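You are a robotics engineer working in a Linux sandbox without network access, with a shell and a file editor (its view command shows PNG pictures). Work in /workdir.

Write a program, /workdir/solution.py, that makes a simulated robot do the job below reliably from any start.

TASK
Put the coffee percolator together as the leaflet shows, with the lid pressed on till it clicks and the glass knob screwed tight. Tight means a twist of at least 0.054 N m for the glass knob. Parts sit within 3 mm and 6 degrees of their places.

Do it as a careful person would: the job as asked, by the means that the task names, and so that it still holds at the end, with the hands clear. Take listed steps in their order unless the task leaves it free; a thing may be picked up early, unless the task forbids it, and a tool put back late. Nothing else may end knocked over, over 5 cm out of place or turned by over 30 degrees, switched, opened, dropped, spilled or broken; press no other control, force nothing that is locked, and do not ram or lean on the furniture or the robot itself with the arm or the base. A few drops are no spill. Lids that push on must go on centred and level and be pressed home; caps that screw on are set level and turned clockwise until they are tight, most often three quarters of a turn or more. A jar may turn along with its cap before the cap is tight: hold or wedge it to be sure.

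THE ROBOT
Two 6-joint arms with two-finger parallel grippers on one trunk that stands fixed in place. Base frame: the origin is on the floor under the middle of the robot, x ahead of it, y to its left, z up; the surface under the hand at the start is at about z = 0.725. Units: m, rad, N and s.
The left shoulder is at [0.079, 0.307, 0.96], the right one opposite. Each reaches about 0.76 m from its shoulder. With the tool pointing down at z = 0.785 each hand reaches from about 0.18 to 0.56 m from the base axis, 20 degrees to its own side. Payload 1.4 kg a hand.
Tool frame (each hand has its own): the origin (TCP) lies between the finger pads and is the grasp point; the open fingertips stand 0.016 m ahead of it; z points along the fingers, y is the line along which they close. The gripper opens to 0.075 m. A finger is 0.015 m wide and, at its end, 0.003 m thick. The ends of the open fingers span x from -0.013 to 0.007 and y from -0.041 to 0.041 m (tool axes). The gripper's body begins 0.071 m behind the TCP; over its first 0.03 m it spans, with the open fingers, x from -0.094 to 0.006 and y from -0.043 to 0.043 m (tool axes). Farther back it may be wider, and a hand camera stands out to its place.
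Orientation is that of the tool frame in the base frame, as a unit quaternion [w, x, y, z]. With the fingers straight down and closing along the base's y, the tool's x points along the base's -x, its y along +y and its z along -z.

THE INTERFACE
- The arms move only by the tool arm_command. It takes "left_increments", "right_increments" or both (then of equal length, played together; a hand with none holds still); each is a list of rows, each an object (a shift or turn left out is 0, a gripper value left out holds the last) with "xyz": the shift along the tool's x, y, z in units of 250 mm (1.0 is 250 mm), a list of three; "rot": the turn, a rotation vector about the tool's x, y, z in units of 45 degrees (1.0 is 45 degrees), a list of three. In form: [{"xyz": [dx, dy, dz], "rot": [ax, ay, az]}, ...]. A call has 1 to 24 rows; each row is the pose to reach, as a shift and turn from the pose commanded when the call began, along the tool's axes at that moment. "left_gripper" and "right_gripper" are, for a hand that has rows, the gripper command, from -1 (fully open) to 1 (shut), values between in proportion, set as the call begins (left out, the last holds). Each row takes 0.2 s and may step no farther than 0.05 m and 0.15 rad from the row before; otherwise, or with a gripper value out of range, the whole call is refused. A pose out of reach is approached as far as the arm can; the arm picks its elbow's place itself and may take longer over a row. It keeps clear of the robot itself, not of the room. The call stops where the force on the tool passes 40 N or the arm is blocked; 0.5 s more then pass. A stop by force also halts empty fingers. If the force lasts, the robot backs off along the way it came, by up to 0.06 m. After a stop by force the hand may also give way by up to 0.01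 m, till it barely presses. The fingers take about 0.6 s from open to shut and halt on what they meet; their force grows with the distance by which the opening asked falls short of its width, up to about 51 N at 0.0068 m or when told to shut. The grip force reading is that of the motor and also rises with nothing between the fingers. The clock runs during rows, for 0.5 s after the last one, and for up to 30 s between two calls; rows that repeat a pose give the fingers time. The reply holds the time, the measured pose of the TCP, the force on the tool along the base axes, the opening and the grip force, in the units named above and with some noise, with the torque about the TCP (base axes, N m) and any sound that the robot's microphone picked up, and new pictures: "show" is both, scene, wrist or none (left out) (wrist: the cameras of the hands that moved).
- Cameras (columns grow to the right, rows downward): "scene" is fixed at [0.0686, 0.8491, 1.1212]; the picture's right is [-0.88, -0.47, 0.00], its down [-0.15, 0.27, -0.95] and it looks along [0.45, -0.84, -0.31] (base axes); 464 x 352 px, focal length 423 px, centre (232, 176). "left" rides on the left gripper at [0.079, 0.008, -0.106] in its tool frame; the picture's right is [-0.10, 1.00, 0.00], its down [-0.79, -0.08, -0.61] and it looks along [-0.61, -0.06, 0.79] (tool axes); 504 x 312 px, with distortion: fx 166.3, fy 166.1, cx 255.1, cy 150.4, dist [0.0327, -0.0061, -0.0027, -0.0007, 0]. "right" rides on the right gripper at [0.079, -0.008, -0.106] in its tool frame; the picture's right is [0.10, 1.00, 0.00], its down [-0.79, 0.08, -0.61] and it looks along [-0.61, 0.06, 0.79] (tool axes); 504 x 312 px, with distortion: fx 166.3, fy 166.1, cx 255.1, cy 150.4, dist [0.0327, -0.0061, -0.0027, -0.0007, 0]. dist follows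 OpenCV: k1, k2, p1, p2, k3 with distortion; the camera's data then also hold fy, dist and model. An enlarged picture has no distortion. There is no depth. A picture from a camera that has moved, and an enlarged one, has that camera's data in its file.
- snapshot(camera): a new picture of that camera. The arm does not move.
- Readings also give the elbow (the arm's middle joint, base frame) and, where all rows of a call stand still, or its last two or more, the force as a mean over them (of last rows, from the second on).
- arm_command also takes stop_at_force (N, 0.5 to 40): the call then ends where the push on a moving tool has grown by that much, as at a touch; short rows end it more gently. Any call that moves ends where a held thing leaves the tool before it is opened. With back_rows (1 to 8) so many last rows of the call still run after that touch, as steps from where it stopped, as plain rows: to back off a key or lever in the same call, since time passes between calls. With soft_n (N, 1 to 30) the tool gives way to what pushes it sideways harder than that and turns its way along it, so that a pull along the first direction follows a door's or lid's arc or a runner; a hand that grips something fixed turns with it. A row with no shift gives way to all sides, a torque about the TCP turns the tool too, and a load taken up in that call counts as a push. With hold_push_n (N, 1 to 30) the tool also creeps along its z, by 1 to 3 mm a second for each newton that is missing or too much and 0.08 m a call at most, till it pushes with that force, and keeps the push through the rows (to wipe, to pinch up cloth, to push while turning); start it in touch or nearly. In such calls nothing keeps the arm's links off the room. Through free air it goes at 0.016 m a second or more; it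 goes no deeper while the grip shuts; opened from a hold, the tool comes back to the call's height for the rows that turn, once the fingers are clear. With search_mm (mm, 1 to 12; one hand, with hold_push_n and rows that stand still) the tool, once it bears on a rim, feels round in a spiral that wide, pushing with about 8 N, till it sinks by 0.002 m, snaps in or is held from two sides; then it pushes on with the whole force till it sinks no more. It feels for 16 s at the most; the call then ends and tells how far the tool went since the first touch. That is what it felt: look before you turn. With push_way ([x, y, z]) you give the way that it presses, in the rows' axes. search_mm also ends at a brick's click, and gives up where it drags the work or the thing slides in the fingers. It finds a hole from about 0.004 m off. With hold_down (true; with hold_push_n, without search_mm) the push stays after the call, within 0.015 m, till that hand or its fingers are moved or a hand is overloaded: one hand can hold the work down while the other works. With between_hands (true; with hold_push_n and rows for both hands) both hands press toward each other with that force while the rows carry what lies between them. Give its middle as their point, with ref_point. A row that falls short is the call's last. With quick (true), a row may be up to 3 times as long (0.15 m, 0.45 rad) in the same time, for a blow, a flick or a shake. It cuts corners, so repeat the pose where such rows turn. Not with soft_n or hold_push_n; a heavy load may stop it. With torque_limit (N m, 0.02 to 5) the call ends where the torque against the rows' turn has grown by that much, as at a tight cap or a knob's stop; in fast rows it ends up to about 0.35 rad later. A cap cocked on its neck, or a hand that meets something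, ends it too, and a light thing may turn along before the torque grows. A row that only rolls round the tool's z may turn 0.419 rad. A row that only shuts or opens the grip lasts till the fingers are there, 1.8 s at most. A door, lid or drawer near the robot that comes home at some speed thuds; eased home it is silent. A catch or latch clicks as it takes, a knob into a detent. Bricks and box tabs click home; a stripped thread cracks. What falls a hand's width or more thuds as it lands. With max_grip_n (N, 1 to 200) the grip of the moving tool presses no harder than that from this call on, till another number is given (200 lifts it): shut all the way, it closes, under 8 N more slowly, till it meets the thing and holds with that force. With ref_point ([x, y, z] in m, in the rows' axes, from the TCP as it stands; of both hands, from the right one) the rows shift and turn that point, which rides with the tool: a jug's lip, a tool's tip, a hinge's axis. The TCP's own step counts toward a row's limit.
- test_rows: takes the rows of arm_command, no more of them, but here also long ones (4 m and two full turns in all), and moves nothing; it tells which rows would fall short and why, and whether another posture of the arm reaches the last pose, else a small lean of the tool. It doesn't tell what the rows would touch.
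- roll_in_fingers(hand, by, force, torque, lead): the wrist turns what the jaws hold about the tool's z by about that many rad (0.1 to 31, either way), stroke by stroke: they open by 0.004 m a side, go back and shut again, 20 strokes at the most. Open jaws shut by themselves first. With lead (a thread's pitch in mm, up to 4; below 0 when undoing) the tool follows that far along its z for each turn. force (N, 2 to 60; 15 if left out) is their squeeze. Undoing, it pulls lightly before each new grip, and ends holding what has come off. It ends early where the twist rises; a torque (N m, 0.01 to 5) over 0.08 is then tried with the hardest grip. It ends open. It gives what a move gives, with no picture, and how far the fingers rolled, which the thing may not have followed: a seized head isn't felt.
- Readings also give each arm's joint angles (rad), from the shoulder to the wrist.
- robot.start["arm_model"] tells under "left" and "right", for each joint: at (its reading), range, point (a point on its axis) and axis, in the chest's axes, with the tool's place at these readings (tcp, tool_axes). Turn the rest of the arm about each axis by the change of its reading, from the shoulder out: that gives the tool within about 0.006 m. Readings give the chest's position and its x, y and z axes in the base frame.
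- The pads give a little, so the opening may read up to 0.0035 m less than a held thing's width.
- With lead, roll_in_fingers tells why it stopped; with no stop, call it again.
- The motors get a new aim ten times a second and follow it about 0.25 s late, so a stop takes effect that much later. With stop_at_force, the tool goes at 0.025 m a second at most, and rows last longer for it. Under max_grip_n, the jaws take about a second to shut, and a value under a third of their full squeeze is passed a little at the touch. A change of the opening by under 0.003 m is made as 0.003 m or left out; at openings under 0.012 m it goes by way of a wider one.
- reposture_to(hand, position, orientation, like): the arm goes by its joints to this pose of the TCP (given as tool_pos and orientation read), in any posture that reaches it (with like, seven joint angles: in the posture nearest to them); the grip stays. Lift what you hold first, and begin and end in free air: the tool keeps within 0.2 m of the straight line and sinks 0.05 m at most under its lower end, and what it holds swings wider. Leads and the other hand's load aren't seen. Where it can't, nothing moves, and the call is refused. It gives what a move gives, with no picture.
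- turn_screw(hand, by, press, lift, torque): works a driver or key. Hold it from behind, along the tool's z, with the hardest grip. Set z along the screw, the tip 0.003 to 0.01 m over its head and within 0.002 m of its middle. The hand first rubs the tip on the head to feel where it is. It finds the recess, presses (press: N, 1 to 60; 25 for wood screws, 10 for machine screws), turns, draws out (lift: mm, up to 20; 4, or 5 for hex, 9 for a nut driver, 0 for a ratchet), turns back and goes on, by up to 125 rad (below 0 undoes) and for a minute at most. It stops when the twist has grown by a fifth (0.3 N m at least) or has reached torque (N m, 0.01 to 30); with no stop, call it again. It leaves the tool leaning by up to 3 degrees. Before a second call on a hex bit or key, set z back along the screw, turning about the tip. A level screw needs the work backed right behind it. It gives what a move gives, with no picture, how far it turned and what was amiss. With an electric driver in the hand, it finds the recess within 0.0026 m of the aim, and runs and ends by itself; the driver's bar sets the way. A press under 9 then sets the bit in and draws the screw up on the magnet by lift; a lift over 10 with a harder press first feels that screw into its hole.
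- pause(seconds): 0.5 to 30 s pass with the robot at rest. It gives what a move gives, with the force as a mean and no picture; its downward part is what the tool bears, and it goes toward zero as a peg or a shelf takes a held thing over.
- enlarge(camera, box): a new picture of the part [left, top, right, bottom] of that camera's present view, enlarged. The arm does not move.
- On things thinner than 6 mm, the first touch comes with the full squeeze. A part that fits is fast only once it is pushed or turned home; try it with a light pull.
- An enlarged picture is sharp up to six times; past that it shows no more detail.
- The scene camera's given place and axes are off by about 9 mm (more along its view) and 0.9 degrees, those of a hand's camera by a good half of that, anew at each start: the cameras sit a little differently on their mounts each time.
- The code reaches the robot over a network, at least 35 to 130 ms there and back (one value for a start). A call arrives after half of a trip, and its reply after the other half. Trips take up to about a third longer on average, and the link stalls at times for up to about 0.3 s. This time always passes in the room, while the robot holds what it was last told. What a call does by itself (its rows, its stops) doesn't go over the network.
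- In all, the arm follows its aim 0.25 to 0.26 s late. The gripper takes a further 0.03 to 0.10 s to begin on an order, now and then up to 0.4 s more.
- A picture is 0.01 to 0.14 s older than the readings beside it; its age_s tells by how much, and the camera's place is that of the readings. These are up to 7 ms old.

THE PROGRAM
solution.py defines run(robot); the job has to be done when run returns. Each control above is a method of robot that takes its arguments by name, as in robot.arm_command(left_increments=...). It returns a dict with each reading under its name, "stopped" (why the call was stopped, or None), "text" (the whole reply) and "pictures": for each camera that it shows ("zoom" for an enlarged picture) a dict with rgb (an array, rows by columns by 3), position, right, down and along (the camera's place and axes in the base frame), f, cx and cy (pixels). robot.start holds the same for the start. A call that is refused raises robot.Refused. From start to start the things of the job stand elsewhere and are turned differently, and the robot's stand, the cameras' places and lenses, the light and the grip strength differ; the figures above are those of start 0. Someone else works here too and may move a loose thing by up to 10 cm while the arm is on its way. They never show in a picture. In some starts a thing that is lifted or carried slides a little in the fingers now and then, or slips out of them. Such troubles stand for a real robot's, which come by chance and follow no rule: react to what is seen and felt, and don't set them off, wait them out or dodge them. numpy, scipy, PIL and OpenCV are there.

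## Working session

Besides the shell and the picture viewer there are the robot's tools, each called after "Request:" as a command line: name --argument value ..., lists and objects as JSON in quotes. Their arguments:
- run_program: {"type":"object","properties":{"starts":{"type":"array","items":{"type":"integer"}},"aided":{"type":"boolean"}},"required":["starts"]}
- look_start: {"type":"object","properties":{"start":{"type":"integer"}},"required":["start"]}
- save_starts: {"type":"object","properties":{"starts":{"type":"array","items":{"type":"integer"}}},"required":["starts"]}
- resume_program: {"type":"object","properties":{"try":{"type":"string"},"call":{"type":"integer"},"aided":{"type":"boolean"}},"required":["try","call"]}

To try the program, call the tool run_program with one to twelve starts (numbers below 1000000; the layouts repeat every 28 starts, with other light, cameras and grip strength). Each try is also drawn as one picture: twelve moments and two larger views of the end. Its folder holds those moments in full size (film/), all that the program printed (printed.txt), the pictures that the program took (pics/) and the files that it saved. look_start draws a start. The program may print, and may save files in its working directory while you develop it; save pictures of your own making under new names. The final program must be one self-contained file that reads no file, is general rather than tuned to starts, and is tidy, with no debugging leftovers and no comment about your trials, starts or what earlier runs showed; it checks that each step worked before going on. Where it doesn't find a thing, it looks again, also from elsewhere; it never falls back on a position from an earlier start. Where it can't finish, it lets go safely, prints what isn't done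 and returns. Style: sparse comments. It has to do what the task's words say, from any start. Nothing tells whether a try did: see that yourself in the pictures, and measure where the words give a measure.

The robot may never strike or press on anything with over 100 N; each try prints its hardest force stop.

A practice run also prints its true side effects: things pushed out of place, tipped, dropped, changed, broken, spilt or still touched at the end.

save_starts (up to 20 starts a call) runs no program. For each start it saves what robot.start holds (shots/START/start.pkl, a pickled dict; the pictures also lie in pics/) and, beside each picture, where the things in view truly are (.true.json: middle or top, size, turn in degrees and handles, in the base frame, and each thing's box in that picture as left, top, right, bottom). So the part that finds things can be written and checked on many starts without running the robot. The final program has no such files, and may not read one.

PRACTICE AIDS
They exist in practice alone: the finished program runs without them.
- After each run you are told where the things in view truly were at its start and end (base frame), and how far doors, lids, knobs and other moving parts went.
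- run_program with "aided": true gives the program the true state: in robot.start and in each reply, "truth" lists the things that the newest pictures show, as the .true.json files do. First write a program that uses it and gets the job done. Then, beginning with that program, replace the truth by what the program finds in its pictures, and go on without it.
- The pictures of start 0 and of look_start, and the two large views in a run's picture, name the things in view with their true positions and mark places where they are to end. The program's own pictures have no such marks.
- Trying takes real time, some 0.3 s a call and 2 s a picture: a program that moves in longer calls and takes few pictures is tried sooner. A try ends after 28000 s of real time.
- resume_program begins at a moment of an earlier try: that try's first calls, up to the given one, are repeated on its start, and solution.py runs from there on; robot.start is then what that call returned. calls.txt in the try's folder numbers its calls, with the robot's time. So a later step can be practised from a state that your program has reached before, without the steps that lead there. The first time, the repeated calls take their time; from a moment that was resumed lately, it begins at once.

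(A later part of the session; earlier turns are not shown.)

```bash
cd /workdir && cat src/e_world.py src/f_find.py
```

```text
# ---------------------------------------------------------------- the table top

def signed_distance(mask):
    mask = mask.astype(np.uint8)
    return cv2.distanceTransform(mask, cv2.DIST_L2, 5) - cv2.distanceTransform(1 - mask, cv2.DIST_L2, 5)


def blobs(mask, least):
    count, labels, stats, _ = cv2.connectedComponentsWithStats(mask.astype(np.uint8))
    return [labels == k for k in np.argsort(-stats[1:, 4]) + 1 if stats[k, 4] >= least]


def opened(mask, size):
    return cv2.morphologyEx(mask.astype(np.uint8), cv2.MORPH_OPEN, cv2.getStructuringElement(cv2.MORPH_ELLIPSE, (size, size))) > 0


class Table:
    """What lies on the table, seen from above."""

    def __init__(self, views):
        self.map = Map((0.16, -0.56), (0.94, 0.72), 2 * MM)
        self.tones, self.seen = self.map.mosaic(views)
        red, green, blue = np.moveaxis(cv2.GaussianBlur(self.tones, (0, 0), 1), 2, 0)
        bright = green > np.median(green[self.seen]) - 0.7
        boards = np.zeros(red.shape, np.uint8)
        for blob in blobs(opened((np.minimum(green, blue) - red > 0.12) & bright, 7), 4000):
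            corners = cv2.boxPoints(cv2.minAreaRect(cv2.findNonZero(blob.astype(np.uint8))))
            cv2.fillConvexPoly(boards, np.round(corners).astype(np.int32), 1)
        self.on_board = signed_distance(boards) * self.map.step
        beakers = opened((green - blue > 0.75) | ((green - blue > 0.2) & (green - red > 0.12)), 9)
        self.beakers = beakers & (self.on_board < -0.02) & (self.map.xy[..., 1] < -0.25)
        self.off_beakers = -signed_distance(self.beakers) * self.map.step
        cv2.fillConvexPoly(boards, cv2.convexHull(cv2.findNonZero(boards)), 1)
        self.among_boards = signed_distance(boards) * self.map.step
        looks = np.dstack([red - green, green - blue, 0.3 * green])
        wood = norm(looks - np.median(looks[self.seen & (np.abs(self.among_boards + 0.03) < 0.02)], 0)) < 0.13
        top = blobs(opened(wood & self.seen, 5) | (self.among_boards > -6 * MM), 0)[0].astype(np.uint8)
        cv2.fillConvexPoly(top, cv2.convexHull(cv2.findNonZero(top)), 1)
        self.top = np.logical_or.accumulate(top) & self.seen

    def height(self, points, room=0.0):
        return np.where(self.map.pick(self.on_board, points) > -room, BOARD, TABLE)

    def rest(self, body):
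        """The height of what this body rests on."""
        inside = self.map.pick(self.on_board, body.middle)
        if body.shape is STEM and body.lying:
            return float(self.height(body.p))
        if abs(inside) > body.shape.radius + 6 * MM or (abs(inside) > 6 * MM and not 4 < body.tilt < 45):
            return BOARD if inside > 0 else TABLE
        return TABLE if 4 < body.tilt < 45 or body.lowest < (TABLE + BOARD) / 2 else BOARD

    def clearance(self, points, radii, boards=True):
        over_beakers = np.maximum(self.map.pick(self.off_beakers, points), points[..., 2] - TABLE - 0.095)
        over_table = points[..., 2] - (self.height(points, radii + 3 * MM) if boards else TABLE)
        return np.min([over_table, over_beakers, off_robot(points)], 0) - radii


def off_robot(points):
    """How far these points are from the arms' bases and from the shelf that bears them."""
    x, y, z = np.moveaxis(points, -1, 0)
    return np.minimum(np.maximum(x - 0.175, z - 0.86), np.hypot(x - SHOULDER["left"][0], np.abs(y) - SHOULDER["left"][1]) - 0.05)


def hand_balls(gap):
    """Balls that cover the hand: their middles in the tool frame, and their radii."""
    balls = [(0.097, 0, -0.128, 0.022), (-0.044, 0, -0.18, 0.045), (-0.044, 0, -0.25, 0.045), (0.04, 0, -0.125, 0.025)]
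    balls += [(x, y, z, 0.028) for x in (-0.068, -0.02) for y in (-0.022, 0.022) for z in (-0.09, -0.13)]
    for z in MM * np.array([16, 12, 7, 0, -8, -17, -28, -40, -52]):
        far, near, thick = (np.interp(-z, -FINGER[:, 0], FINGER[:, k]) for k in (1, 2, 3))
        r = thick / 2
        for x in np.linspace(far + r, near - r, int((near - far) / (thick + 3 * MM)) + 2):
            balls += [(x, side * (gap / 2 + r), min(z, TIP[2] - r), r) for side in (-1, 1)]
    balls = np.array(balls)
    return balls[:, :3], balls[:, 3]


def gap_to(body, points, radii):
    return (body.distance(points) - radii).min(-1)


class World:
    """Where things are, and which poses of a hand are free."""

    def __init__(self):
        self.table = None
        self.bodies = {}
        self.fitted = []
        self.fittings = np.zeros((0, 4))  # balls on the pot's handle and spout, about its foot

    @property
    def pot(self):
        return self.bodies[POT]

    def move_pot(self, by):
        for shape in {POT, *self.fitted} & set(self.bodies):
            self.bodies[shape] = self.bodies[shape].shifted(by)

    def in_pot(self, point):
        return norm((point - self.pot.p)[:2]) < POT.radius

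    def find_handle(self, views):
        """The handle is the dark bar that stands off the pot; the spout is opposite."""
        ways = np.radians(np.arange(0, 360, 4))
        points = self.pot.p + level(ways)[:, None] * HANDLE[:, :1] + UP * HANDLE[:, 1:]
        total = count = 0
        for view in views:
            uv = view.project(points)
            rays = points[:, :, None] + unit(view.p - points)[:, :, None] * np.arange(0, 0.15, 0.01)[:, None]
            seen = (sample(view.unblocked(), uv, cv2.INTER_NEAREST) > 0) & (Body(COVERED, self.pot.p).distance(rays) > 0).all(2)
            total = total + seen * (sample(view.tones(1), uv).max(2) - np.median(view.tones(1)))
            count = count + seen
        way = ways[np.argmin(total.sum(1) / (count.sum(1) + 3))]
        self.fittings = np.array([[*(r * level(way) + z * UP), 0.013] for r, z in (*HANDLE, *SPOUT)])
        return way

    def seat(self, shape, over=0.0):
        return Body(shape, self.pot.at(SEAT[shape] + over))

    def around(self, shape):
        return [body for other, body in self.bodies.items() if other is not shape]

    def clearance(self, arm, points, radii, but=None, both=True):
        """For each set of balls, how far it stays from all things above the table."""
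        free = np.full(points.shape[:-2], 0.1)
        for body in self.around(but):
            near = norm(points - body.middle).min(-1) < body.shape.radius + body.shape.height / 2 + 0.08
            if near.any():
                free[near] = np.minimum(free[near], gap_to(body, points[near], radii))
        balls = self.fittings + np.r_[self.pot.p, 0] if POT in self.bodies else []
        if both:
            coarse = np.array([[-0.01, 0, -0.025], [-0.03, 0, -0.1], [0.08, 0, -0.125], [-0.044, 0, -0.22]])
            balls = [*balls, *np.c_[carried(arm.other.pose(), coarse), [0.05, 0.075, 0.04, 0.06]]]
        for *middle, radius in balls:
            free = np.minimum(free, (norm(points - middle) - radii).min(-1) - radius)
        return free

    def rate(self, arm, poses, gap, body=None, least=5 * MM, back=0.04):
        """The cost of each pose, infinite where the hand can't be or can't get there; body is the part between its fingers."""
        away = shifted(poses, back * retreat(poses))
        q = arm.calibration.joints(poses)
        margin = np.minimum(joint_margin(q), joint_margin(arm.calibration.joints(away)))
        cost = 0.25 * q[:, 5] ** 2 + 1.5 * (q[:, 4] - np.pi / 2) ** 2 + 3 * np.maximum(0.3 - margin, 0)
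        cost += 40 * poses.R[:, 2, 1] ** 2 * bool(body and body.lying)
        cost[(margin < 0.03) | (poses.R[:, 2, 2] > -0.2)] = np.inf
        middles, radii = hand_balls(gap)
        for stage in ("table", "part", "things"):
            open_ = np.isfinite(cost)
            points = carried(Pose(poses.p[open_], poses.R[open_]), middles)
            if not open_.any():
                break
            if stage == "table":
                free = (self.table.clearance(points, radii, not body or body.shape is not DISC) - 0.3 * np.maximum(radii - 3 * MM, 0)).min(-1)
                cost[open_] += np.where(free < MM, np.inf, 0)
            elif stage == "part" and body and not arm.held:
                cost[open_] += np.where(gap_to(body, points, radii) < 0.7 * MM, np.inf, 0)
            elif stage == "things":
                free = self.clearance(arm, points, radii, body and body.shape, both=False)
                cost[open_] += np.where(free < least, np.inf, 100 * np.maximum(4 * least - free, 0))
        return cost

    def route(self, arm, goal, but=None):
        """Joint angles that lead clear of everything to this pose."""
        middles, radii = hand_balls(arm.gap())
        if arm.held:
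            extra = np.vstack([arm.held.hull()[::2], np.linspace(arm.held.p, arm.held.top, 12)])
            middles, radii = np.vstack([middles, extra]), np.r_[radii, np.full(len(extra), 3 * MM)]

        def free(path):
            poses = [compose(arm.calibration.local, forward(arm.hand, q + arm.calibration.error(q))) for q in path]
            points = carried(Pose(np.array([p.p for p in poses]), np.array([p.R for p in poses])), middles)
            return np.minimum(self.clearance(arm, points, radii, but), self.table.clearance(points, radii).min(-1))

        def raised(pose):
            steps = [[arm.calibration.joints(pose)]]
            for rise in (0.03, 0.07, 0.12, 0.17, 0.23):
                inward = np.arange(0, 0.25, 0.01)[:, None] * -level(heading(arm.hand, pose.p))
                q = arm.calibration.joints(Pose(pose.p + rise * UP + inward, np.tile(pose.R, (len(inward), 1, 1))))
                if (joint_margin(q) > 0.04).any():
                    steps.append(steps[-1] + [q[np.argmax(joint_margin(q) > 0.04)]])
            return steps

        ups, downs = raised(arm.pose()), raised(goal)
        ends = free([ups[0][0], downs[0][0]])
        best, best_slack = None, -np.inf
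        for up, down in sorted(((u, d) for u in ups for d in downs), key=lambda pair: len(pair[0]) + len(pair[1])):
            stops = up + down[::-1]
            path = [q for a, b in zip(stops, stops[1:]) for q in arm.joint_path(a, b)]
            fine = np.vstack([np.linspace(a, b, 3, endpoint=False) for a, b in zip(stops[:1] + path, path)])
            moved = [np.abs(fine - end).max(1) for end in (stops[0], stops[-1])]
            need = np.minimum(0.02, np.minimum(*(end - 2 * MM + 0.03 * d for end, d in zip(ends, moved))))
            slack = (free(fine) - need).min()
            if slack > best_slack:
                best, best_slack = path, slack
            if slack >= 0:
                break
        if best_slack < -8 * MM:
            raise Trouble("no clear way for the hand")
        return best

    def viewpoint(self, arm, point, distance, slant, but=None, ahead=(10, 16, 22), turned=0.0):
        """A pose whose camera sees this point from about this distance and angle to the vertical, and its cost."""
        ways, pitches, aheads = combinations(np.radians(np.arange(-100, 101, 20)), np.arange(-10, 61, 5), ahead)
        R = tool_axes(heading(arm.hand, point) + ways, pitches)
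        rays = (R @ np.stack([-np.sin(np.radians(aheads)), 0 * aheads, np.cos(np.radians(aheads))], -1)[..., None])[..., 0]
        poses = Pose(point - distance * rays - R @ arm.calibration.mount().p, R)
        cost = self.rate(arm, poses, OPEN, least=0.02, back=0) + ((pitches + aheads - slant) / 12) ** 2 + 0.5 * (ways - turned) ** 2
        sight = point - rays[:, None] * np.linspace(0.03, distance, 30)[:, None]
        cost += 20 * (self.clearance(arm, sight, 0.0, but, both=False) < 0.012) * (but is not POT)
        k = np.argmin(cost)
        return Pose(poses.p[k], poses.R[k]), cost[k]


def retreat(pose):
    return unit(UP - 0.6 * pose.R[..., 2])


# ---------------------------------------------------------------- choosing grips and regrips

LEANS = np.arange(-180, 180, 5)


def axes_about(axis, y):
    x = unit(np.cross(y, axis))
    return np.stack([x, np.cross(axis, x), axis], -1)


def holding(shape, grip, lean):
    """The part in the tool frame when it is taken at this grip, the tool leaning so from the part's axis."""
    height, _, depth = shape.grips[grip]
    axis = tool_axes(0.0, lean)[2]
    return Body(shape, TIP + [1.3 * MM - 0.25 * depth, 0, -depth] - height * axis, axis)


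def poses_for(held, body, step=15):
    """The tool poses, all round the body's axis, that bring what is held to it."""
    side = np.cross(UP, body.axis) if norm(body.axis[:2]) > 1e-6 else np.array([0, 1.0, 0])
    spins = turn(np.outer(np.radians(np.arange(0, 360, step)), UP))
    R = axes_about(body.axis, side) @ spins @ axes_about(held.axis, np.array([0, 1.0, 0])).T
    return Pose(body.p - R @ held.p, R)


def opening(shape, grip):
    return shape.grips[grip, 1] + 0.014


class Planner:
    """Finds the cheapest chain of grips and put-downs that ends with the left hand ready to fit a part."""

    def __init__(self, world, arms):
        self.world, self.arms = world, arms

    def costs(self, arm, body, back=0.04):
        """For each grip and lean, the cost of the best way to hold this body."""
        shape, costs = body.shape, []
        for grip in range(len(shape.grips)):
            options = [poses_for(holding(shape, grip, lean), body) for lean in LEANS]
            poses = Pose(*(np.concatenate(column) for column in zip(*options)))
            cost = self.world.rate(arm, poses, opening(shape, grip), body, back=back)
            costs.append(cost.reshape(len(LEANS), -1).min(1) + 0.5 * grip)
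        return np.array(costs)

    def fitting_costs(self, shape):
        arm = self.arms["left"]
        costs = self.costs(arm, self.world.seat(shape, STAGE[shape] - SEAT[shape]), back=0.0)
        costs[1 if shape is STEM else 2:] = np.inf
        return costs + np.where(np.abs(LEANS - 22) < 20, ((LEANS - 20) / 5) ** 2, np.inf)

    def spots(self, shape, lying):
        """Free flat places for a put-down, the handiest first."""
        table = self.world.table
        points = table.map.points(TABLE)[::8, ::8].reshape(-1, 3)
        points[:, 2] = table.height(points)
        size = shape.radius + 0.012
        flat = np.minimum(table.map.pick(table.among_boards, points), np.abs(table.map.pick(table.on_board, points))) > size
        points = points[flat]
        free = self.world.clearance(self.arms["left"], points[:, None] + [[0, 0, 0.005], [0, 0, 0.1]], 0.0, shape, both=False)
        reach = [norm((points - SHOULDER[hand])[:, :2]) for hand in HANDS]
        cost = 30 * np.maximum(shape.radius + 0.07 - free, 0) + 8 * np.maximum(reach[0] - 0.42, 0) + 10 * np.maximum(0.3 - reach[0], 0)
        cost += 8 * np.maximum(reach[1] - 0.48, 0) * (shape is not STEM) + 1e3 * (free < shape.radius + 0.02)
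        return [points[k] for k in peaks(-cost, points, 0.06, 2 if lying else 5) if cost[k] < 1e3]

    def rests(self, shape, lying):
        if not lying:
            return [Body(shape, spot) for spot in self.spots(shape, lying)]
        bodies = []
        for spot in self.spots(shape, lying):
            for way in np.radians(np.arange(0, 360, 30)):
                body = laid(shape, spot, way)
                body = body.set_on(self.world.table.height(body.p))
                line = np.linspace(body.p, body.top, 12)
                if (self.world.table.map.pick(self.world.table.among_boards, line).min() > 0.01
                        and self.world.clearance(self.arms["left"], line[None], shape.radius, shape, both=False)[0] > 0.02):
                    bodies.append(body)
        return bodies

    def plan(self, body):
        """The arm, grip and lean to take this body with, and where to put it down (None: fit it now)."""
        shape = body.shape
        ends = [body, flipped(body)] if shape is SPRING and body.lying else [body]
        goal = {"left": self.fitting_costs(shape), "right": np.inf}
        places, tables = list(ends), [{hand: self.costs(arm, end) for hand, arm in self.arms.items()} for end in ends]
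        for lying in (None, False, True):
            if lying is not None:
                rests = self.rests(shape, lying)
                places += rests
                tables += [{hand: self.costs(arm, rest) for hand, arm in self.arms.items()} for rest in rests]
            slack = SLACK.get(shape, 0) // 5
            loose = [{hand: np.min([np.roll(c, k, 1) + abs(k) for k in range(-slack, slack + 1)], 0) for hand, c in t.items()} for t in tables]
            rest_cost = np.array([np.min(t["left"] + goal["left"]) for t in tables])
            for _ in range(3):
                onward = {hand: np.min([np.full_like(goal["left"], np.inf)] + [t[hand] + c + REGRIP for t, c in zip(loose, rest_cost)][len(ends):], 0)
                          for hand in HANDS}
                rest_cost = np.minimum(rest_cost, [min(np.min(t[hand] + onward[hand]) for hand in HANDS) for t in tables])
            if rest_cost[:len(ends)].min() < (REGRIP if lying is None else 4 * REGRIP if not lying else np.inf):
                break
        else:
            raise Trouble(f"no grip on the {shape.name}")
        first = int(np.argmin(rest_cost[:len(ends)]))
        options = [(tables[first]["left"] + goal["left"], "left", None)]
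        options += [(tables[first][hand] + loose[k][hand] + rest_cost[k] + REGRIP, hand, places[k])
                    for k in range(len(ends), len(places)) for hand in HANDS]
        cost, hand, place = min(options, key=lambda option: option[0].min())
        grip, lean = np.unravel_index(cost.argmin(), cost.shape)
        return ends[first], self.arms[hand], grip, LEANS[lean], place

    def way_out(self, arm):
        """A place where this hand can put down what it holds, upright if that can be."""
        shape = arm.held.shape
        for lying in (False, True):
            for place in self.rests(shape, lying):
                if np.isfinite(self.world.rate(arm, poses_for(arm.held, place), arm.gap() + 0.009, place)).any():
                    return place
        raise Trouble(f"there is no place for the {shape.name}")


REGRIP = 6.0


def flipped(body):
    return Body(body.shape, body.top, -body.axis, body.score)


def laid(shape, middle, way):
    """A part on its side, its top pointing this way."""
    axis = level(way) - UP * (0.145 if shape is STEM else 0)
    return Body(shape, middle - unit(axis) * shape.height / 2, axis).set_on(middle[2])


# ---------------------------------------------------------------- finding the parts

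def plane_edges(grid, views, z):
    """The views' edge directions, laid onto a level plane."""
    total, count = 0, 10
    for view in views:
        rgb, seen = grid.lay(view, z)
        distance = norm(grid.points(z) - view.p)
        weight = seen * (distance < 0.55) / distance ** 2
        total = total + directions(cv2.GaussianBlur(log_tones(rgb), (0, 0), 1), 1) * weight[..., None]
        count = count + weight
    return (total / count[..., None]).astype(np.float32)


def rings(field, radius):
    """How well a circle of this radius (in cells) lies on edges."""
    y, x = np.mgrid[-32:33, -32:33]
    d = np.hypot(x, y) + 1e-6
    band = np.exp(-((d - radius) / 1.2) ** 2)
    band /= band.sum() * d * d
    return cv2.filter2D(field[..., 0], -1, band * (x * x - y * y)) + cv2.filter2D(field[..., 1], -1, band * 2 * x * y)


def pale_spots(grid, views, sizes):
    """For each size (core and surround, in cells): how far a spot is greyer, lighter or darker than all round it."""
    totals, count = [0] * len(sizes), 30
    for view in views:
        rgb, seen = grid.lay(view, TABLE + 0.017)
        distance = norm(grid.points(TABLE) - view.p)
        weight = cv2.erode(seen.astype(np.uint8), np.ones((9, 9), np.uint8)) * (distance < 0.55) / distance ** 4
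        tones = log_tones(cv2.medianBlur(rgb, 5))
        for k, (core, surround) in enumerate(sizes):
            circle = cv2.circle(np.zeros((2 * surround + 1,) * 2, np.uint8), (surround, surround), surround, 1)
            for layer, share in ((tones.min(2) - tones.max(2), 1), (tones.mean(2), 0.3), (-tones.mean(2), 0.3)):
                excess = cv2.GaussianBlur(layer, (0, 0), core) - cv2.dilate(cv2.blur(layer, (3, 3)), circle)
                totals[k] = totals[k] + share * weight * np.clip(excess, 0, 0.3)
        count = count + weight
    return [cv2.GaussianBlur(total / count, (0, 0), 1.5) for total in totals]


def likelihoods(grid, views):
    """A map for each part, in the order in which they are best told from the rest."""
    high, middle, low = (plane_edges(grid, views, TABLE + z) for z in (0.135, 0.045, 0.013))
    stem, knob, spring = pale_spots(grid, views, [(4, 20), (3, 16), (1.5, 10)])
    cells = MM / grid.step
    return {POT: rings(high, 46.6 * cells), BASKET: rings(middle, 35 * cells), LID: rings(low, 49.5 * cells),
            DISC: rings(low, 28.4 * cells) + rings(low, 12 * cells), PLATE: rings(low, 37.4 * cells),
            STEM: rings(low, 24 * cells) + 2 * stem, KNOB: knob - 0.4 * spring, SPRING: spring}


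def resting(lead, table):
    """The ways in which a part may rest near this lead, in families of like poses."""
    shape, centre = lead.shape, lead.p if lead.shape is STEM else lead.middle
    spot = np.r_[centre[:2], table.height(centre)]
    upright = Body(shape, spot)
    if shape is STEM:
        lying = [laid(shape, spot, way) for way in np.radians(np.arange(0, 360, 6))]
        lying = [body.shifted((spot - body.p) * [1, 1, 0]) for body in lying]
        return [[body for body in (upright, *lying) if not lead.score or angle(body.axis, lead.axis) < 25] or [lead]]
    if shape is SPRING:
        return [[upright], [laid(shape, spot, way) for way in np.radians(np.arange(0, 180, 15))]]
    if shape is KNOB:
        return [[upright], [flipped(upright)], [laid(shape, spot, way) for way in np.radians(np.arange(0, 360, 20))]]
    return [[upright] + [Body(shape, spot + 2 * MM * UP, UP + 0.2 * level(way)) for way in np.arange(6) * np.pi / 3]]


def best_views(views, point, count):
    def worth(view):
        uv = view.project(point + 0.03 * level(np.arange(4) * np.pi / 2))
        return (sample(view.unblocked(), uv[None], cv2.INTER_NEAREST) > 0).all() / norm(view.p - point)
    return sorted(views, key=worth)[-count:]


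def find_leads(world, views):
    """For each loose part, the bodies that may be it, likeliest first; the first goes into the world."""
    table, leads = world.table, {}
    points = table.map.points(TABLE).reshape(-1, 3)
    points[:, 2] = table.height(points)
    allowed = (table.top & (table.among_boards > -0.16) & (table.off_beakers > 0.02)).ravel()
    layers = {shape: np.where(allowed, layer.ravel(), -1) for shape, layer in likelihoods(table.map, views).items()
              if shape not in world.fitted}
    world.bodies = {shape: body for shape, body in world.bodies.items() if shape is POT or shape in world.fitted}
    shape = COVERED if LID in world.fitted else POT
    pots = [Body(shape, np.r_[points[k, :2], TABLE]) for k in peaks(layers.pop(POT), points, 0.025, 2)]
    pot = max((locate([body], best_views(views, body.top, 4), Doubt(8 * MM, 0.1, 0.1 * MM)) for body in pots), key=lambda body: body.score)
    if POT in world.bodies:
        world.move_pot((pot.p - world.pot.p) * [1, 1, 0])
    else:
        world.bodies[POT] = Body(POT, np.r_[pot.p[:2], TABLE])
    for shape, scores in layers.items():
        for body in world.around(shape):
            for point in np.linspace(body.p, body.top, 6):
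                scores[norm((points - point)[:, :2]) < body.shape.radius + 8 * MM] = -1
        bodies = [Body(shape, points[k]) for k in peaks(scores, points, 0.025, 4)]
        if shape is STEM:
            bodies = [locate(resting(body, table)[0], best_views(views, body.p, 2), Doubt(0.012, 3, 2 * MM), world.around(shape), 2)
                      for body in bodies]
            bodies.sort(key=lambda body: -body.score)
        leads[shape], world.bodies[shape] = bodies, bodies[0]
    return leads
```

```bash
cd /workdir && cat src/g_hands.py
```

```text
# ---------------------------------------------------------------- handling

def bring(pose, here, there):
    """The tool pose that keeps the same hold on a body after it has gone from here to there."""
    R = swing(here.axis, there.axis)
    return Pose(there.p + R @ (pose.p - here.p), R @ pose.R)


def note(*words):
    pass


class Hands:
    """Finding, taking and putting down the loose parts."""

    def __init__(self, robot):
        self.rig = Rig(robot)
        self.left, self.right = self.arms = tuple(self.rig.arms.values())
        self.world = World()
        self.planner = Planner(self.world, self.rig.arms)
        self.leads, self.rounds = {}, 0

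    def photograph(self):
        """A round of pictures of the table, each round from slightly other places."""
        views, swerve = [], 7 * np.sin(2.2 * self.rounds)
        self.rounds += 1
        for reach, bearing, *rest in SURVEY:
            self.rig.move_both({arm: survey_pose(arm.hand, reach, bearing + swerve, *rest) for arm in self.arms})
            views += [arm.snapshot() for arm in self.arms]
        return views

    def calibrate(self):
        fingers = {arm: [] for arm in self.arms}
        for k, (place, gap) in enumerate(((6, 0.03), (0, 0.06), (2, 0.04), (7, 0.05))):
            self.rig.move_both({arm: survey_pose(arm.hand, *SURVEY[place]) for arm in self.arms})
            for arm in self.arms:
                arm.grip(gap)
                tips = np.array([[0, side * arm.gap() / 2, z] for side in (-1, 1) for z in (0.016, -0.005)])
                fingers[arm].append(arm.zoom(carried(arm.pose(), tips), 0.02))
                arm.grip(OPEN)
            if k and min([calibrate_mount(fingers[arm], arm.calibration) for arm in self.arms]) > 0.5:
                break
        views = []
        for _ in range(3):
            views += self.photograph()
            misfit = calibrate(views, [arm.calibration for arm in self.arms])
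            note('calibration', k, misfit)
            if misfit < 2.5 * MM:
                break
        self.take_stock(views[-2 * len(SURVEY):])

    def take_stock(self, views):
        self.world.table = Table(views)
        self.leads = find_leads(self.world, views)
        self.world.find_handle(views)
        note('stock', views)

    def look_around(self):
        for arm in self.arms:
            self.park(arm)
            arm.grip(OPEN)
        self.take_stock(self.photograph())

    def travel(self, arm, goal, but=None):
        path = self.world.route(arm, goal, but)
        arm.follow(path + path[-1:])

    def park(self, arm):
        goal = survey_pose(arm.hand, *PARK)
        if norm(arm.pose().p - goal.p) > 0.03:
            self.travel(arm, goal)
        arm.calibration.local = STILL

    def best_pose(self, arm, held, bodies, gap, back=0.04):
        options = [poses_for(held, body, 5 if body.lying else 15) for body in bodies]
        costs = [self.world.rate(arm, poses, gap, body, back=back) + angle(body.axis, bodies[0].axis) / 5
                 for poses, body in zip(options, bodies)]
        k, j = np.unravel_index(np.argmin(costs), np.shape(costs))
        if not np.isfinite(costs[k][j]):
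            raise Trouble(f"there is no free pose for the {held.shape.name}")
        return Pose(options[k].p[j], options[k].R[j])

    def ground(self, arm, view, body):
        """Set a fitted part on the table. A large one tells how high the hand truly is; a small one is too vague for that."""
        surface = self.world.table.rest(body)
        if body.shape in (SPRING, KNOB):
            if abs(body.axis[2]) > 0.985:
                body = body.moved(about(body.middle, rotvec(swing(body.axis, np.sign(body.axis[2]) * UP))))
            ray = body.middle - view.p
            rest = body.shifted((surface - body.lowest) * ray / ray[2])
        else:
            rest = body.set_on(surface)
            arm.correct(Pose(rest.p - body.p, np.eye(3)))
        self.world.bodies[body.shape] = rest
        return rest

    def feel_table(self, arm):
        """Touch the table with the fingertips to learn how high the hand truly is."""
        arm.press(2, 9)
        middles, radii = hand_balls(arm.gap())
        points = carried(arm.pose(), middles)
        error = (points[:, 2] - radii - self.world.table.height(points)).min()
        note('felt', error * 1000)
        arm.correct(Pose(-np.clip(error, -7 * MM, 7 * MM) * UP, np.eye(3)))

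    def examine(self, lead):
        """Look closely at a place where a part may be. Returns the best fit there."""
        shape, totals, body = lead.shape, 0, lead
        self.world.bodies[shape] = lead
        looks = ((15, 0.0), (40, 0.8)) if shape in (SPRING, KNOB) else ((38, 0.0),)
        for k, (slant, turned) in enumerate(looks):
            points = {arm: self.world.viewpoint(arm, body.middle, 0.17 + shape.height / 2, slant, shape, turned=turned)
                      for arm in (self.arms if k == 0 else [arm])}
            arm = min(points, key=lambda arm: points[arm][1] - 1.5 * (arm is self.left))
            if not np.isfinite(points[arm][1]):
                return Body(shape, lead.p, lead.axis)
            self.park(arm.other)
            self.travel(arm, points[arm][0])
            arm.grip(OPEN)
            families = resting(body, self.world.table)
            view = arm.zoom(body.hull(), 0.028)
            fits = [locate(family, [view], Doubt(0.017, 7, 4 * MM, 2), self.world.around(shape)) for family in families]
            totals = totals + np.array([fit.score for fit in fits])
            body = fits[totals.argmax()]
            note('examine', arm.hand, view, body, lead, np.round([fit.score for fit in fits], 2))
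        body.score = totals.max() / len(looks)
        return self.ground(arm, view, body) if body.score > SEEN else body

    def inspect(self, shape, count):
        """Find a part at one of its likeliest places."""
        fits = []
        for lead in self.leads[shape][:count]:
            fits.append(self.examine(lead))
            if fits[-1].score > 0.62:
                break
        body = self.world.bodies[shape] = max(fits, key=lambda fit: fit.score)
        if body.score < SEEN:
            raise Trouble(f"the {shape.name} is not where it was seen")
        return body

    def pick(self, arm, body, grip, lean):
        shape = body.shape
        in_pot = self.world.in_pot(body.middle)
        held, gap = holding(shape, grip, lean), opening(shape, grip)
        pose = self.best_pose(arm, held, [body], gap)
        away = UP if in_pot else retreat(pose)
        self.park(arm.other)
        self.travel(arm, shifted(pose, 0.045 * away))
        arm.grip(gap)
        for back, shift in ((0.045, 0.018), (0.015, 4 * MM)):
            if shape is SPRING and back < 0.04 and not in_pot:
                arm.move(shifted(pose, 3 * MM * UP), 6 * MM)
                self.feel_table(arm)
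            arm.settle(shifted(pose, back * away), 1.5 * MM)
            view = arm.zoom(body.hull(), 1.3 * shift)
            seen = locate([body], [view], Doubt(shift, 7 if body.lying else 3, 3 * MM, 2), self.world.around(shape))
            note('sight', arm.hand, view, seen, body)
            if seen.score < SEEN - 0.05:
                raise Trouble(f"the {shape.name} is not where it was seen")
            seen = seen if in_pot else self.ground(arm, view, seen)
            pose, body = bring(pose, body, seen), seen
        arm.settle(pose, 0.8 * MM, 4 * MM)
        arm.grip(0)
        note('gripped', arm.gap() * 1000, (arm.pose().p - pose.p) * 1000)
        if abs(arm.gap() - shape.grips[grip, 1] + MM) > 3 * MM:
            raise Trouble(f"the grip on the {shape.name} missed")
        arm.held = held.shifted((pose.p - arm.pose().p) @ pose.R * [1, 0, 1])
        self.world.bodies.pop(shape, None)
        self.raise_load(arm)

    def raise_load(self, arm):
        """Lift the held part off the table or out of the pot, and measure it."""
        if not self.world.in_pot(arm.load().middle):
            self.lift(arm, arm.pose())
            return self.check_hold(arm)
        for _ in range(2):
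            rise = (self.world.pot.p - arm.load().p)[2] + STAGE[arm.held.shape]
            arm.move(shifted(arm.pose(), max(rise, 0) * UP), 8 * MM)
            self.check_hold(arm)

    def check_hold(self, arm, views=None):
        """Measure how the part lies in the fingers; it may have slid down or swung."""
        guess = arm.load()
        if arm.gap() < 4 * MM:
            raise Trouble(f"the {guess.shape.name} slipped out of the fingers")
        views = views or [arm.zoom(np.vstack([guess.hull(), guess.hull() - 0.01 * UP]), 8 * MM)]
        tool, others = views[0].tool, self.world.around(guess.shape)
        tip, hinge = tool.p + tool.R @ TIP, tool.R[:, 1]
        body = follow_up(guess, views, Doubt(0.8 * MM, 0.5, 0.5 * MM, 1, hinge), Doubt(4 * MM, 6, MM, 2, hinge), others)
        if body.score < 0.62:
            down = hinge * hinge[2] - UP
            slid = [guess.shifted(d * down) for d in np.arange(0, np.clip(guess.hull()[:, 2].max() - tip[2], MM, 0.03), 6 * MM)]
            swung = [guess.moved(about(tip, hinge * np.radians(a))) for a in range(-40, 41, 10) if a]
            other = locate(slid + swung, views, Doubt(5 * MM, 6, MM, 2, hinge), others)
            body = other if other.score > body.score + 0.08 else body
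        note('held', arm.hand, views, body, guess)
        if body.score < 0.3:
            raise Trouble(f"the {guess.shape.name} is not in the fingers as it was")
        arm.held = body.moved(invert(tool))

    def release(self, arm):
        body, pose = arm.load(), arm.pose()
        arm.held = None
        self.world.bodies[body.shape] = body
        self.withdraw(arm, pose)

    def withdraw(self, arm, pose):
        """Open the fingers a little and lift the hand clear."""
        arm.grip(min(arm.gap() + 0.009, OPEN))
        self.lift(arm, pose)

    def lift(self, arm, pose):
        if self.world.in_pot(pose.p):
            arm.move(shifted(pose, max(self.world.pot.p[2] + 0.2 - pose.p[2], 0.03) * UP), 8 * MM)
        elif pose.p[2] < TABLE + 0.17:
            arm.move(shifted(pose, 0.04 * retreat(pose)), 8 * MM)

    def put_down(self, arm, place):
        shape = place.shape
        leaning = [Body(shape, place.p, place.axis + np.tan(np.radians(tilt)) * place.R @ level(way)).set_on(place.lowest)
                   for tilt in range(5, SLACK.get(shape, 0) + 6, 5) for way in np.arange(12) * np.pi / 6]
        pose = self.best_pose(arm, arm.held, [place] + leaning, arm.gap() + 0.009)
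        goal = arm.held.moved(pose)
        self.park(arm.other)
        self.travel(arm, shifted(pose, 0.04 * retreat(pose)))
        self.check_hold(arm)
        pose = bring(pose, arm.held.moved(pose), goal)
        arm.settle(shifted(pose, 0.011 * UP), 2 * MM, 8 * MM)
        arm.press(2, 8)
        note('put down', (arm.pose().p - pose.p) * 1000)
        self.release(arm)
        self.world.bodies[shape] = place

    def fetch(self, shape, count):
        """Get a part into the left hand, held the way it goes in."""
        body = self.inspect(shape, count)
        for _ in range(6):
            body, arm, grip, lean, place = self.planner.plan(body)
            note('plan', arm.hand, grip, lean, place and (place.p.round(3), place.axis.round(2)))
            self.pick(arm, body, grip, lean)
            if not place:
                return
            self.put_down(arm, place)
            self.leads[shape] = [place]
            body = self.inspect(shape, 1)
        raise Trouble(f"the {shape.name} could not be brought upright")

    def empty_hands(self):
        """Set down what is still held, and lift the hands clear."""
        for arm in self.arms:
            if arm.held and arm.gap() > 4 * MM:
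                self.raise_load(arm)
                self.put_down(arm, self.planner.way_out(arm))
            else:
                arm.held = None
                self.withdraw(arm, arm.pose())
```

```bash
cd /workdir && cat src/h_job.py src/i_run.py x_run.py
```

```text
# ---------------------------------------------------------------- assembly

class Job(Hands):
    def __init__(self, robot):
        super().__init__(robot)
        self.over_pot = False  # whether the part in work may have been left in the pot
        self.turned = 0.0
        self.tight = False

    def register(self, arm, also=(), shift=4 * MM, whole=False):
        """A picture of the pot or of its mouth, which also tells exactly where this hand is beside the pot."""
        pot = self.world.pot
        rim = pot.at(POT.height) + 0.05 * level(np.arange(12) * np.pi / 6)
        view = arm.zoom(np.vstack([pot.hull() if whole else rim - 0.02 * UP, rim, pot.top, *also]), shift + 3 * MM)
        covers = self.world.around(POT) + ([self.left.load()] if self.left.held else [])
        seen = locate([pot], [view], Doubt(shift, 1 + 100 * shift if whole else 0.04, 0.4 * shift), covers)
        note('pot', arm.hand, view, seen, pot)
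        if seen.score < 0.38:
            raise Trouble("the pot is not where it was seen")
        if arm is self.left:
            self.world.move_pot((seen.top - pot.top) * [1, 1, 0])
        R = swing(seen.axis, UP)
        arm.correct(Pose(self.world.pot.top - R @ seen.top, R))
        view.place()
        return view

    def both_views(self, also=(), afresh=False):
        """One picture from the working hand and one from the side."""
        if afresh:
            self.register(self.left, shift=0.02, whole=True)
            goal, _ = self.world.viewpoint(self.right, self.world.pot.at(0.15), 0.31, 64, POT, ahead=(14, 20), turned=0.15)
            if norm(self.right.pose().p - goal.p) > 0.05:
                self.travel(self.right, goal)
                self.right.grip(OPEN)
            self.register(self.right, shift=0.02, whole=True)
        return [self.register(arm, also) for arm in self.arms]

    def find_stem(self, views):
        guess = self.world.bodies[STEM]
        covers = self.world.around(STEM) + ([self.left.load()] if self.left.held else [])
        stem = follow_up(guess, views, Doubt(0.8 * MM, 0.5, MM), Doubt(4 * MM, 3, MM), covers)
        note('stem', '', views, stem, guess)
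        if stem.score > 0.35:
            self.world.bodies[STEM] = stem

    def measure(self, afresh=False):
        views = self.both_views([self.left.load().hull()], afresh)
        self.check_hold(self.left, views)
        if self.left.held.shape is SPRING or (self.left.held.shape in THREADED and self.height() > 0.162):
            self.find_stem(views)

    def height(self):
        return (self.left.load().p - self.world.pot.p)[2]

    def miss(self):
        """How far the held part's foot is to the side of the stem's tip or the pot's middle."""
        centre = self.world.bodies[STEM].top if self.left.held.shape in THREADED else self.world.pot.p
        return (self.left.load().p - centre) * [1, 1, 0]

    def stage(self, shape):
        """Hold the part over the pot and measure it from two sides."""
        arm = self.left
        pose = self.best_pose(arm, arm.held, [self.world.seat(shape, STAGE[shape] - SEAT[shape])], arm.gap(), back=0)
        self.travel(arm, pose)
        self.over_pot = True
        self.measure(afresh=True)

    def centre(self, height, tolerance):
        arm = self.left
        foot = Body(arm.held.shape, arm.load().p - self.miss() + (height - self.height()) * UP)
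        arm.settle(bring(arm.pose(), arm.load(), foot), tolerance, 8 * MM, arm.held.p)

    def aim(self, height, tolerance=0.7 * MM):
        """Centre the held part, upright and with its foot at this height, until the pictures agree."""
        arm = self.left
        for k in range(7):
            self.centre(height, 0.8 * tolerance)
            if arm.held.shape is STEM:
                self.register(arm, whole=True)
            else:
                self.measure()
            note('aim', self.miss()[:2] * 1000, (self.height() - height) * 1000, arm.load().tilt)
            if norm(self.miss()) < tolerance + 0.1 * MM * k and abs(self.height() - height) < 2 * MM and arm.load().tilt < 2:
                return
        if norm(self.miss()) > 2.5 * MM:
            raise Trouble(f"the {arm.held.shape.name} could not be centred")

    def lower(self, height, step):
        """Go down step by step. Where the part meets something, ease off and return False."""
        arm = self.left
        start, drop = arm.pose(), self.height() - height
        for depth in np.linspace(0, drop, int(abs(drop) / step) + 2)[1:]:
            arm.move(shifted(start, -depth * UP), 3 * MM)
            lag = arm.pose().p - start.p + depth * UP
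            if norm(lag) > 4.5 * MM:
                note('blocked', self.height() * 1000, lag * 1000, arm.reading('ft_force'))
                arm.move(shifted(arm.pose(), (abs(lag[2]) + MM) * UP), 3 * MM)
                return False
        return True

    def enter(self, over, inside, limit):
        """Aim at one height and go down to another, until the part is seen to have got below the limit."""
        arm = self.left
        for _ in range(4):
            self.aim(over)
            self.lower(inside, 6 * MM)
            self.measure()
            note('entered', self.height() * 1000, self.miss()[:2] * 1000, arm.load().tilt)
            if self.height() < limit and norm(self.miss()) < 4.5 * MM and arm.load().tilt < (8 if arm.held.shape is SPRING else 4):
                return
            self.raise_load(arm)
            self.measure(afresh=True)
        raise Trouble(f"the {arm.held.shape.name} does not go in")

    def depth(self):
        """The lowest that the held part's foot can go while the opened fingers stay clear."""
        arm, shape = self.left, self.left.held.shape
        heights = SEAT[shape] + np.arange(0, 0.07, MM)
        middles, radii = hand_balls(arm.gap() + 0.009)
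        points = carried(arm.pose(), middles) + (heights - self.height())[:, None, None] * UP
        walls = [self.world.pot] + [self.world.bodies[s] for s in self.world.fitted if s is BASKET]
        return heights[np.argmax(np.min([gap_to(body, points, radii) for body in walls], 0) > 2 * MM)]

    def stand_stem(self):
        """Hold the stem's base just over the well in the pot's floor, into which it settles when let go."""
        self.centre(STAGE[STEM], 2 * MM)
        for height, tolerance in ((0.08, 2 * MM), (0.02, 2 * MM), (SEAT[STEM] + 5 * MM, 0.5 * MM)):
            if not self.lower(height, 8 * MM):
                return
            self.aim(height, tolerance)

    def thread(self):
        """Pass the held part over the stem's tip and down to its seat."""
        shape, tip = self.left.held.shape, SEAT[STEM] + STEM.height
        self.enter(tip + (7 if shape is SPRING else 5) * MM, tip - 13 * MM, tip - 8 * MM)
        depth = max(self.depth(), SEAT[shape] + 2 * MM)
        if self.lower(depth, 8 * MM) and shape is DISC:
            self.centre(depth, 0.7 * MM)

    def press_lid(self):
        arm = self.left
        self.enter(0.141, 0.133, 0.1362)
        arm.press(2)
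        for force in (16, 21, 27):
            sound = str(arm.press(force, 14, self.bearing()).get("heard"))
            clicked = "snap" in sound or "click" in sound
            if clicked:
                break
        arm.press(2, 20, self.bearing())
        if not clicked:
            self.check_hold(arm)
            if self.height() > SEAT[LID] + 2 * MM:
                raise Trouble("the lid does not click")

    def bearing(self):
        """The way to push on the pot: the soft arm gives way outward, so the push leans inward."""
        return unit(-UP - 0.42 * level(heading("left", self.world.pot.p)))

    def look_in_pot(self, shape):
        """The part as it lies at or over its seat, or None."""
        self.travel(self.left, self.world.viewpoint(self.left, self.world.pot.at(0.12), 0.21, 25, POT)[0])
        self.world.bodies.pop(shape, None)
        views = self.both_views([self.world.seat(shape).hull()], afresh=True)
        guesses = [self.world.seat(shape, over) for over in np.arange(0, STAGE[shape] - SEAT[shape], 8 * MM)[:1 if shape is STEM else 9]]
        body = locate(guesses, views, Doubt({STEM: 3, SPRING: 0.6}.get(shape, 1.5) * MM, 3, 3 * MM), self.world.around(shape))
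        note('seated', '', views, body, guesses[0])
        if body.score < SEEN:
            return None
        self.world.bodies[shape] = body
        if shape in THREADED:
            self.find_stem(views)
        return body

    def is_seated(self, body):
        aside, over, tilt = {STEM: (2.5, 3, 1.2), SPRING: (5, 15, 15)}.get(body.shape, (4.5, 4, 6))
        off = (body.middle - self.world.seat(body.shape).middle) / MM
        return norm(off[:2]) < aside and abs(off[2]) < over and body.tilt < tilt

    def install(self, shape, attempt):
        """Fit one part; where it ends askew in the pot, take it up and fit it again."""
        if shape in self.world.fitted:
            return
        body = self.look_in_pot(shape) if self.over_pot or attempt in (2, 4) else None
        for _ in range(4):
            self.over_pot = False
            if body and self.is_seated(body):
                return self.record(shape)
            if body:
                self.pick(self.left, body, 0, 20)
            else:
                self.fetch(shape, 1 + attempt)
            self.stage(shape)
            if shape is KNOB:
                self.enter(0.167, 0.159, 0.1618)
                return self.record(shape)
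            if shape is LID:
                self.press_lid()
                self.record(shape)
                self.left.held = None
                return self.withdraw(self.left, self.left.pose())
            self.stand_stem() if shape is STEM else self.thread()
            note('foot', (self.left.load().p - self.world.pot.p) * 1000)
            self.release(self.left)
            body = self.look_in_pot(shape)
            if not body:
                raise Trouble(f"the {shape.name} is not to be seen in the pot")
        raise Trouble(f"the {shape.name} is not in its place")

    def record(self, shape):
        world = self.world
        world.fitted.append(shape)
        self.over_pot = False
        if shape is LID:
            world.bodies = {s: body for s, body in world.bodies.items() if s not in world.fitted}
            world.bodies[POT] = Body(COVERED, world.pot.p)
        elif shape is not STEM:
            world.bodies[shape] = world.seat(shape)

    def stroke_start(self):
        """The pose in which the handiest clockwise stroke on the knob begins."""
        knob = self.world.seat(KNOB, 2 * MM)
        poses = poses_for(holding(KNOB, 0, 20), knob, 6)
        cost = self.world.rate(self.left, poses, 0.045, knob, back=0)
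        start = np.argmin(np.sum([np.roll(cost, k) for k in range(11)], 0))
        return Pose(poses.p[start], poses.R[start])

    def twist(self, degrees, step, **options):
        """Turn the gripped knob clockwise. Returns whether the torque stopped it."""
        arm, start = self.left, self.left.pose()
        path = [arm.calibration.joints(compose(about(self.world.pot.p, -np.radians(a) * UP), start))
                for a in np.linspace(0, degrees, int(degrees / step) + 1)[1:]]
        stopped = arm.command(arm.rows(path + path[-1:]), **options)["stopped"]
        self.turned -= np.degrees(rotvec(arm.pose().R @ start.R.T)[2])
        note('twist', self.turned, stopped and stopped[:40], arm.gap(), arm.reading('ft_force'), arm.reading('moment'))
        if stopped and "torque" not in stopped:
            raise Trouble("the hand was stopped on the knob")
        return bool(stopped)

    def stroke(self):
        """Grip the knob, bear down on it to hold the pot, and turn. Returns whether it is tight."""
        arm = self.left
        arm.grip(0.046)
        arm.move(self.stroke_start())
        self.register(arm)
        arm.settle(self.stroke_start(), 0.8 * MM)
        arm.grip(0, 30)
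        if abs(arm.gap() - 0.03) > 3 * MM:
            raise Trouble("the grip on the knob missed")
        arm.move(shifted(arm.pose(), 5 * MM * self.bearing()))
        if not self.twist(60, 6, torque_limit=TORQUE):
            return False
        # A stop by torque springs back a little, so the last turn is a plain one, in which the pot slips.
        self.twist(10, 2)
        self.rig.call("pause", seconds=1.5)
        note('proof', arm.reading('moment'))
        return arm.reading("moment")[2] > TORQUE

    def screw_knob(self, attempt):
        arm = self.left
        if arm.held:
            arm.held = None
            arm.press(3)
            self.twist(30, 6)
        else:
            self.travel(arm, shifted(self.stroke_start(), 0.04 * UP))
            self.register(arm, shift=0.02, whole=True)
        self.tight = any(self.stroke() for _ in range(20))
        if not self.tight:
            raise Trouble("the knob does not get tight")

    def persist(self, step, *arguments):
        """Try a step until it works, taking stock after each failure."""
        for attempt in range(6):
            try:
                if attempt:
                    self.empty_hands()
                    self.look_around()
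                return step(*arguments, attempt)
            except Trouble as trouble:
                note('TROUBLE', trouble)
                last = trouble
        raise last

    def assemble(self):
        self.calibrate()
        for shape in PARTS:
            note('=====', shape.name)
            self.persist(self.install, shape)
            note('fitted', shape)
        note('=====', 'screw')
        self.persist(self.screw_knob)
        self.withdraw(self.left, self.left.pose())
        for arm in self.arms:
            self.park(arm)


def run(robot):
    job = Job(robot)
    job.assemble()
from x_data import *
import core,os,traceback
import builtins
def print(*a,**k):
    with open('notes.txt','a') as f: builtins.print(*a,file=f)
core.print=print
N=[0]; T0=time.time(); ROBOT=[None]; JOB=[None]
SHORT={v:k for k,v in SH.items()}; SHORT[COVERED]='pot'
def note(*w):
    r=ROBOT[0]; head=f'[{r.n} {time.time()-T0:.0f}s]'; J=JOB[0]; os.makedirs('ov',exist_ok=True)
    if len(w)>=5 and isinstance(w[3],Body):
        tag,hand,vs,b,g=w[:5]; vs=vs if isinstance(vs,list) else [vs]; N[0]+=1
        way=turn(UP*heading('left',b.p))
        print(head,f'#{N[0]}',tag,hand,SHORT[b.shape],'sc %.2f'%b.score,'d',((b.middle-g.middle)@way*1000).round(1),'da %.1f'%angle(b.axis,g.axis),'tilt %.1f'%b.tilt,*w[5:])
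        for k,v in enumerate(vs): cv2.imwrite(f'ov/{N[0]:03d}{"ab"[k]}_{tag}.jpg',draw(v,[b]))
    elif w[0]=='stock':
        T=J.world.table; im=np.clip((np.exp(T.tones)-20),0,255); im=(255*(im/255)**.7*(.4+.6*T.top[...,None])).astype(np.uint8)
        uv=lambda p:tuple(((p[:2]-T.map.low)/T.map.step).astype(int)[::-1].tolist())
        for s,b in J.world.bodies.items():
            cv2.circle(im,uv(b.p),int(s.radius/.002)+2,(255,0,0),1); cv2.line(im,uv(b.p),uv(b.top),(255,0,0))
        for f in J.world.fittings[:6]: cv2.circle(im,uv(J.world.pot.p+f[:3]),3,(0,0,255),1)
        N[0]+=1; cv2.imwrite(f'ov/{N[0]:03d}_stock.jpg',im[::-1,::-1,::-1])
        print(head,f'#{N[0]} stock',*[f'{SHORT[s]} {b.middle[:2].round(3)}'+(' t%.0f'%b.tilt if b.tilt>20 else '') for s,b in J.world.bodies.items()])
    elif w[0]=='fitted':
        if r.truth: tell(SHORT[w[1]])
    elif w[0]=='=====':
        print(head,*w); checkpoint(J,w[1].split()[-1])
    else: print(head,*[np.round(x,4) if isinstance(x,(float,np.ndarray)) else x for x in w])
core.note=note
def tell(n):
    r=ROBOT[0]; T=r.truth
    if NAMES[n] not in T: return
    a=T[NAMES[n]]; p=T[NAMES['pot']]
    print('   TRUTH',n,((np.array(a['centre'])-p['centre'])[:2]*1000-[3.6]*level(np.radians(p['yaw']))[:2]*-1).round(0),(np.array(a['foot_top_z'])-.725)*1000,'tilt',a['tilt'],'yaw',a['yaw'],'pot',p['centre'],p['yaw'],p['tilt'])
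def begin(robot,limit=1500):
    ROBOT[0]=robot=Rec(robot,limit); JOB[0]=Job(robot); return robot,JOB[0]
import copyreg
def _shape(n): return getattr(core,n)
copyreg.pickle(Shape,lambda s:(_shape,(next(k for k,v in vars(core).items() if v is s),)))
def checkpoint(J,name,extra=None):
    r=J.rig.robot; J.rig.robot=None
    pickle.dump((J,extra),open(f'ck_{name}.pkl','wb')); J.rig.robot=r
def restore(robot,path,limit=1500):
    ROBOT[0]=robot=Rec(robot,limit); J,extra=pickle.load(open(path,'rb')); J.rig.robot=robot; JOB[0]=J; return robot,J,extra
```

```bash
cd /workdir && cat x_dev.py nt.sh x_show.py /tmp/p.py; ls runs | tail -30; df -h /workdir | tail -1
```

```text
import sys,pickle,time,signal; sys.path.insert(0,'/workdir')
import numpy as np
np.set_printoptions(precision=4,suppress=True,linewidth=200)
class Rec:
    """wraps the robot, logs all calls to log.pkl (appending)"""
    def __init__(s,robot,limit=900):
        def boom(*a): raise SystemError('WATCHDOG')
        signal.signal(signal.SIGALRM,boom); signal.setitimer(signal.ITIMER_REAL,limit,5)
        s.r=robot; s.start=robot.start; s.Refused=robot.Refused; s.f=open('log.pkl','wb'); s.n=0; s.truth={}; s.tag=''
        s.put('start',{},robot.start)
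    def put(s,n,k,r):
        for t in r.get('truth') or []: s.truth[t['name']]=t
        pickle.dump((n,k,dict(r),s.tag),s.f); s.f.flush()
    def __getattr__(s,n):
        def f(**k):
            r=getattr(s.r,n)(**k); s.n+=1; s.put(n,k,r); return r
        return f
def load(run):
    f=open(run+'/log.pkl','rb'); L=[]
    while True:
        try: L.append(pickle.load(f))
        except Exception: return L
NAMES={'pot':'percolator pot','stem':'pump stem','spring':'basket spring','basket':'grounds basket','disc':'filter disc','plate':'spreader plate','lid':'percolator lid','knob':'glass knob'}
# usage: nt.sh run from to   (compact notes between two patterns)
sed -n "/$2/,/$3/p" runs/$1/notes.txt | grep -v -E "#[0-9]+ pot .* sc 0.[6-9]" | sed -E 's/ +/ /g; s/\[ /[/g; s/ \]/]/g; s/([0-9]\.[0-9])[0-9]{3}/\1/g; s/^\[([0-9]+) [0-9]+s\]/\1/' | cut -c1-${W:-150}
from x_dev import *
import sys
def show(run,a,b):
  L=load(run)
  for i in range(a,min(b,len(L))):
    n,k,r,t=L[i]; h='left' if 'left_increments' in k else 'right'
    if n=='arm_command': print(i,h,len(k[h+'_increments']),np.round(np.array(k[h+'_increments'][-1].get('xyz',[0]*3))*250,1),r.get(h+'_tool_pos'),r.get(h+'_ft_force'),r.get(h+'_finger_gap'),r.get(h+'_joint angles'),(r.get('stopped') or '')[:90],r.get('heard') or '')
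if __name__=='__main__': show('runs/'+sys.argv[1],int(sys.argv[2]),int(sys.argv[3]))
import re
def sub(f,a,b):
    s=open(f).read(); assert s.count(a)==1,(f,a,s.count(a)); open(f,'w').write(s.replace(a,b))
009_start31
009_start33
009_start40
010_start5
010_start9
011_start5
011_start9
012_start5
012_start9
013_start5
013_start9
014_start5
014_start9
015_start5
015_start9
016_start5
017_start0
017_start12
017_start2
017_start5
017_start6
017_start9
018_start2
019_start2
019_start5
019_start7
019_start9
020_start7
020_start9
021_start7
/dev/vda        252G  5.2G   77G   7% /
```

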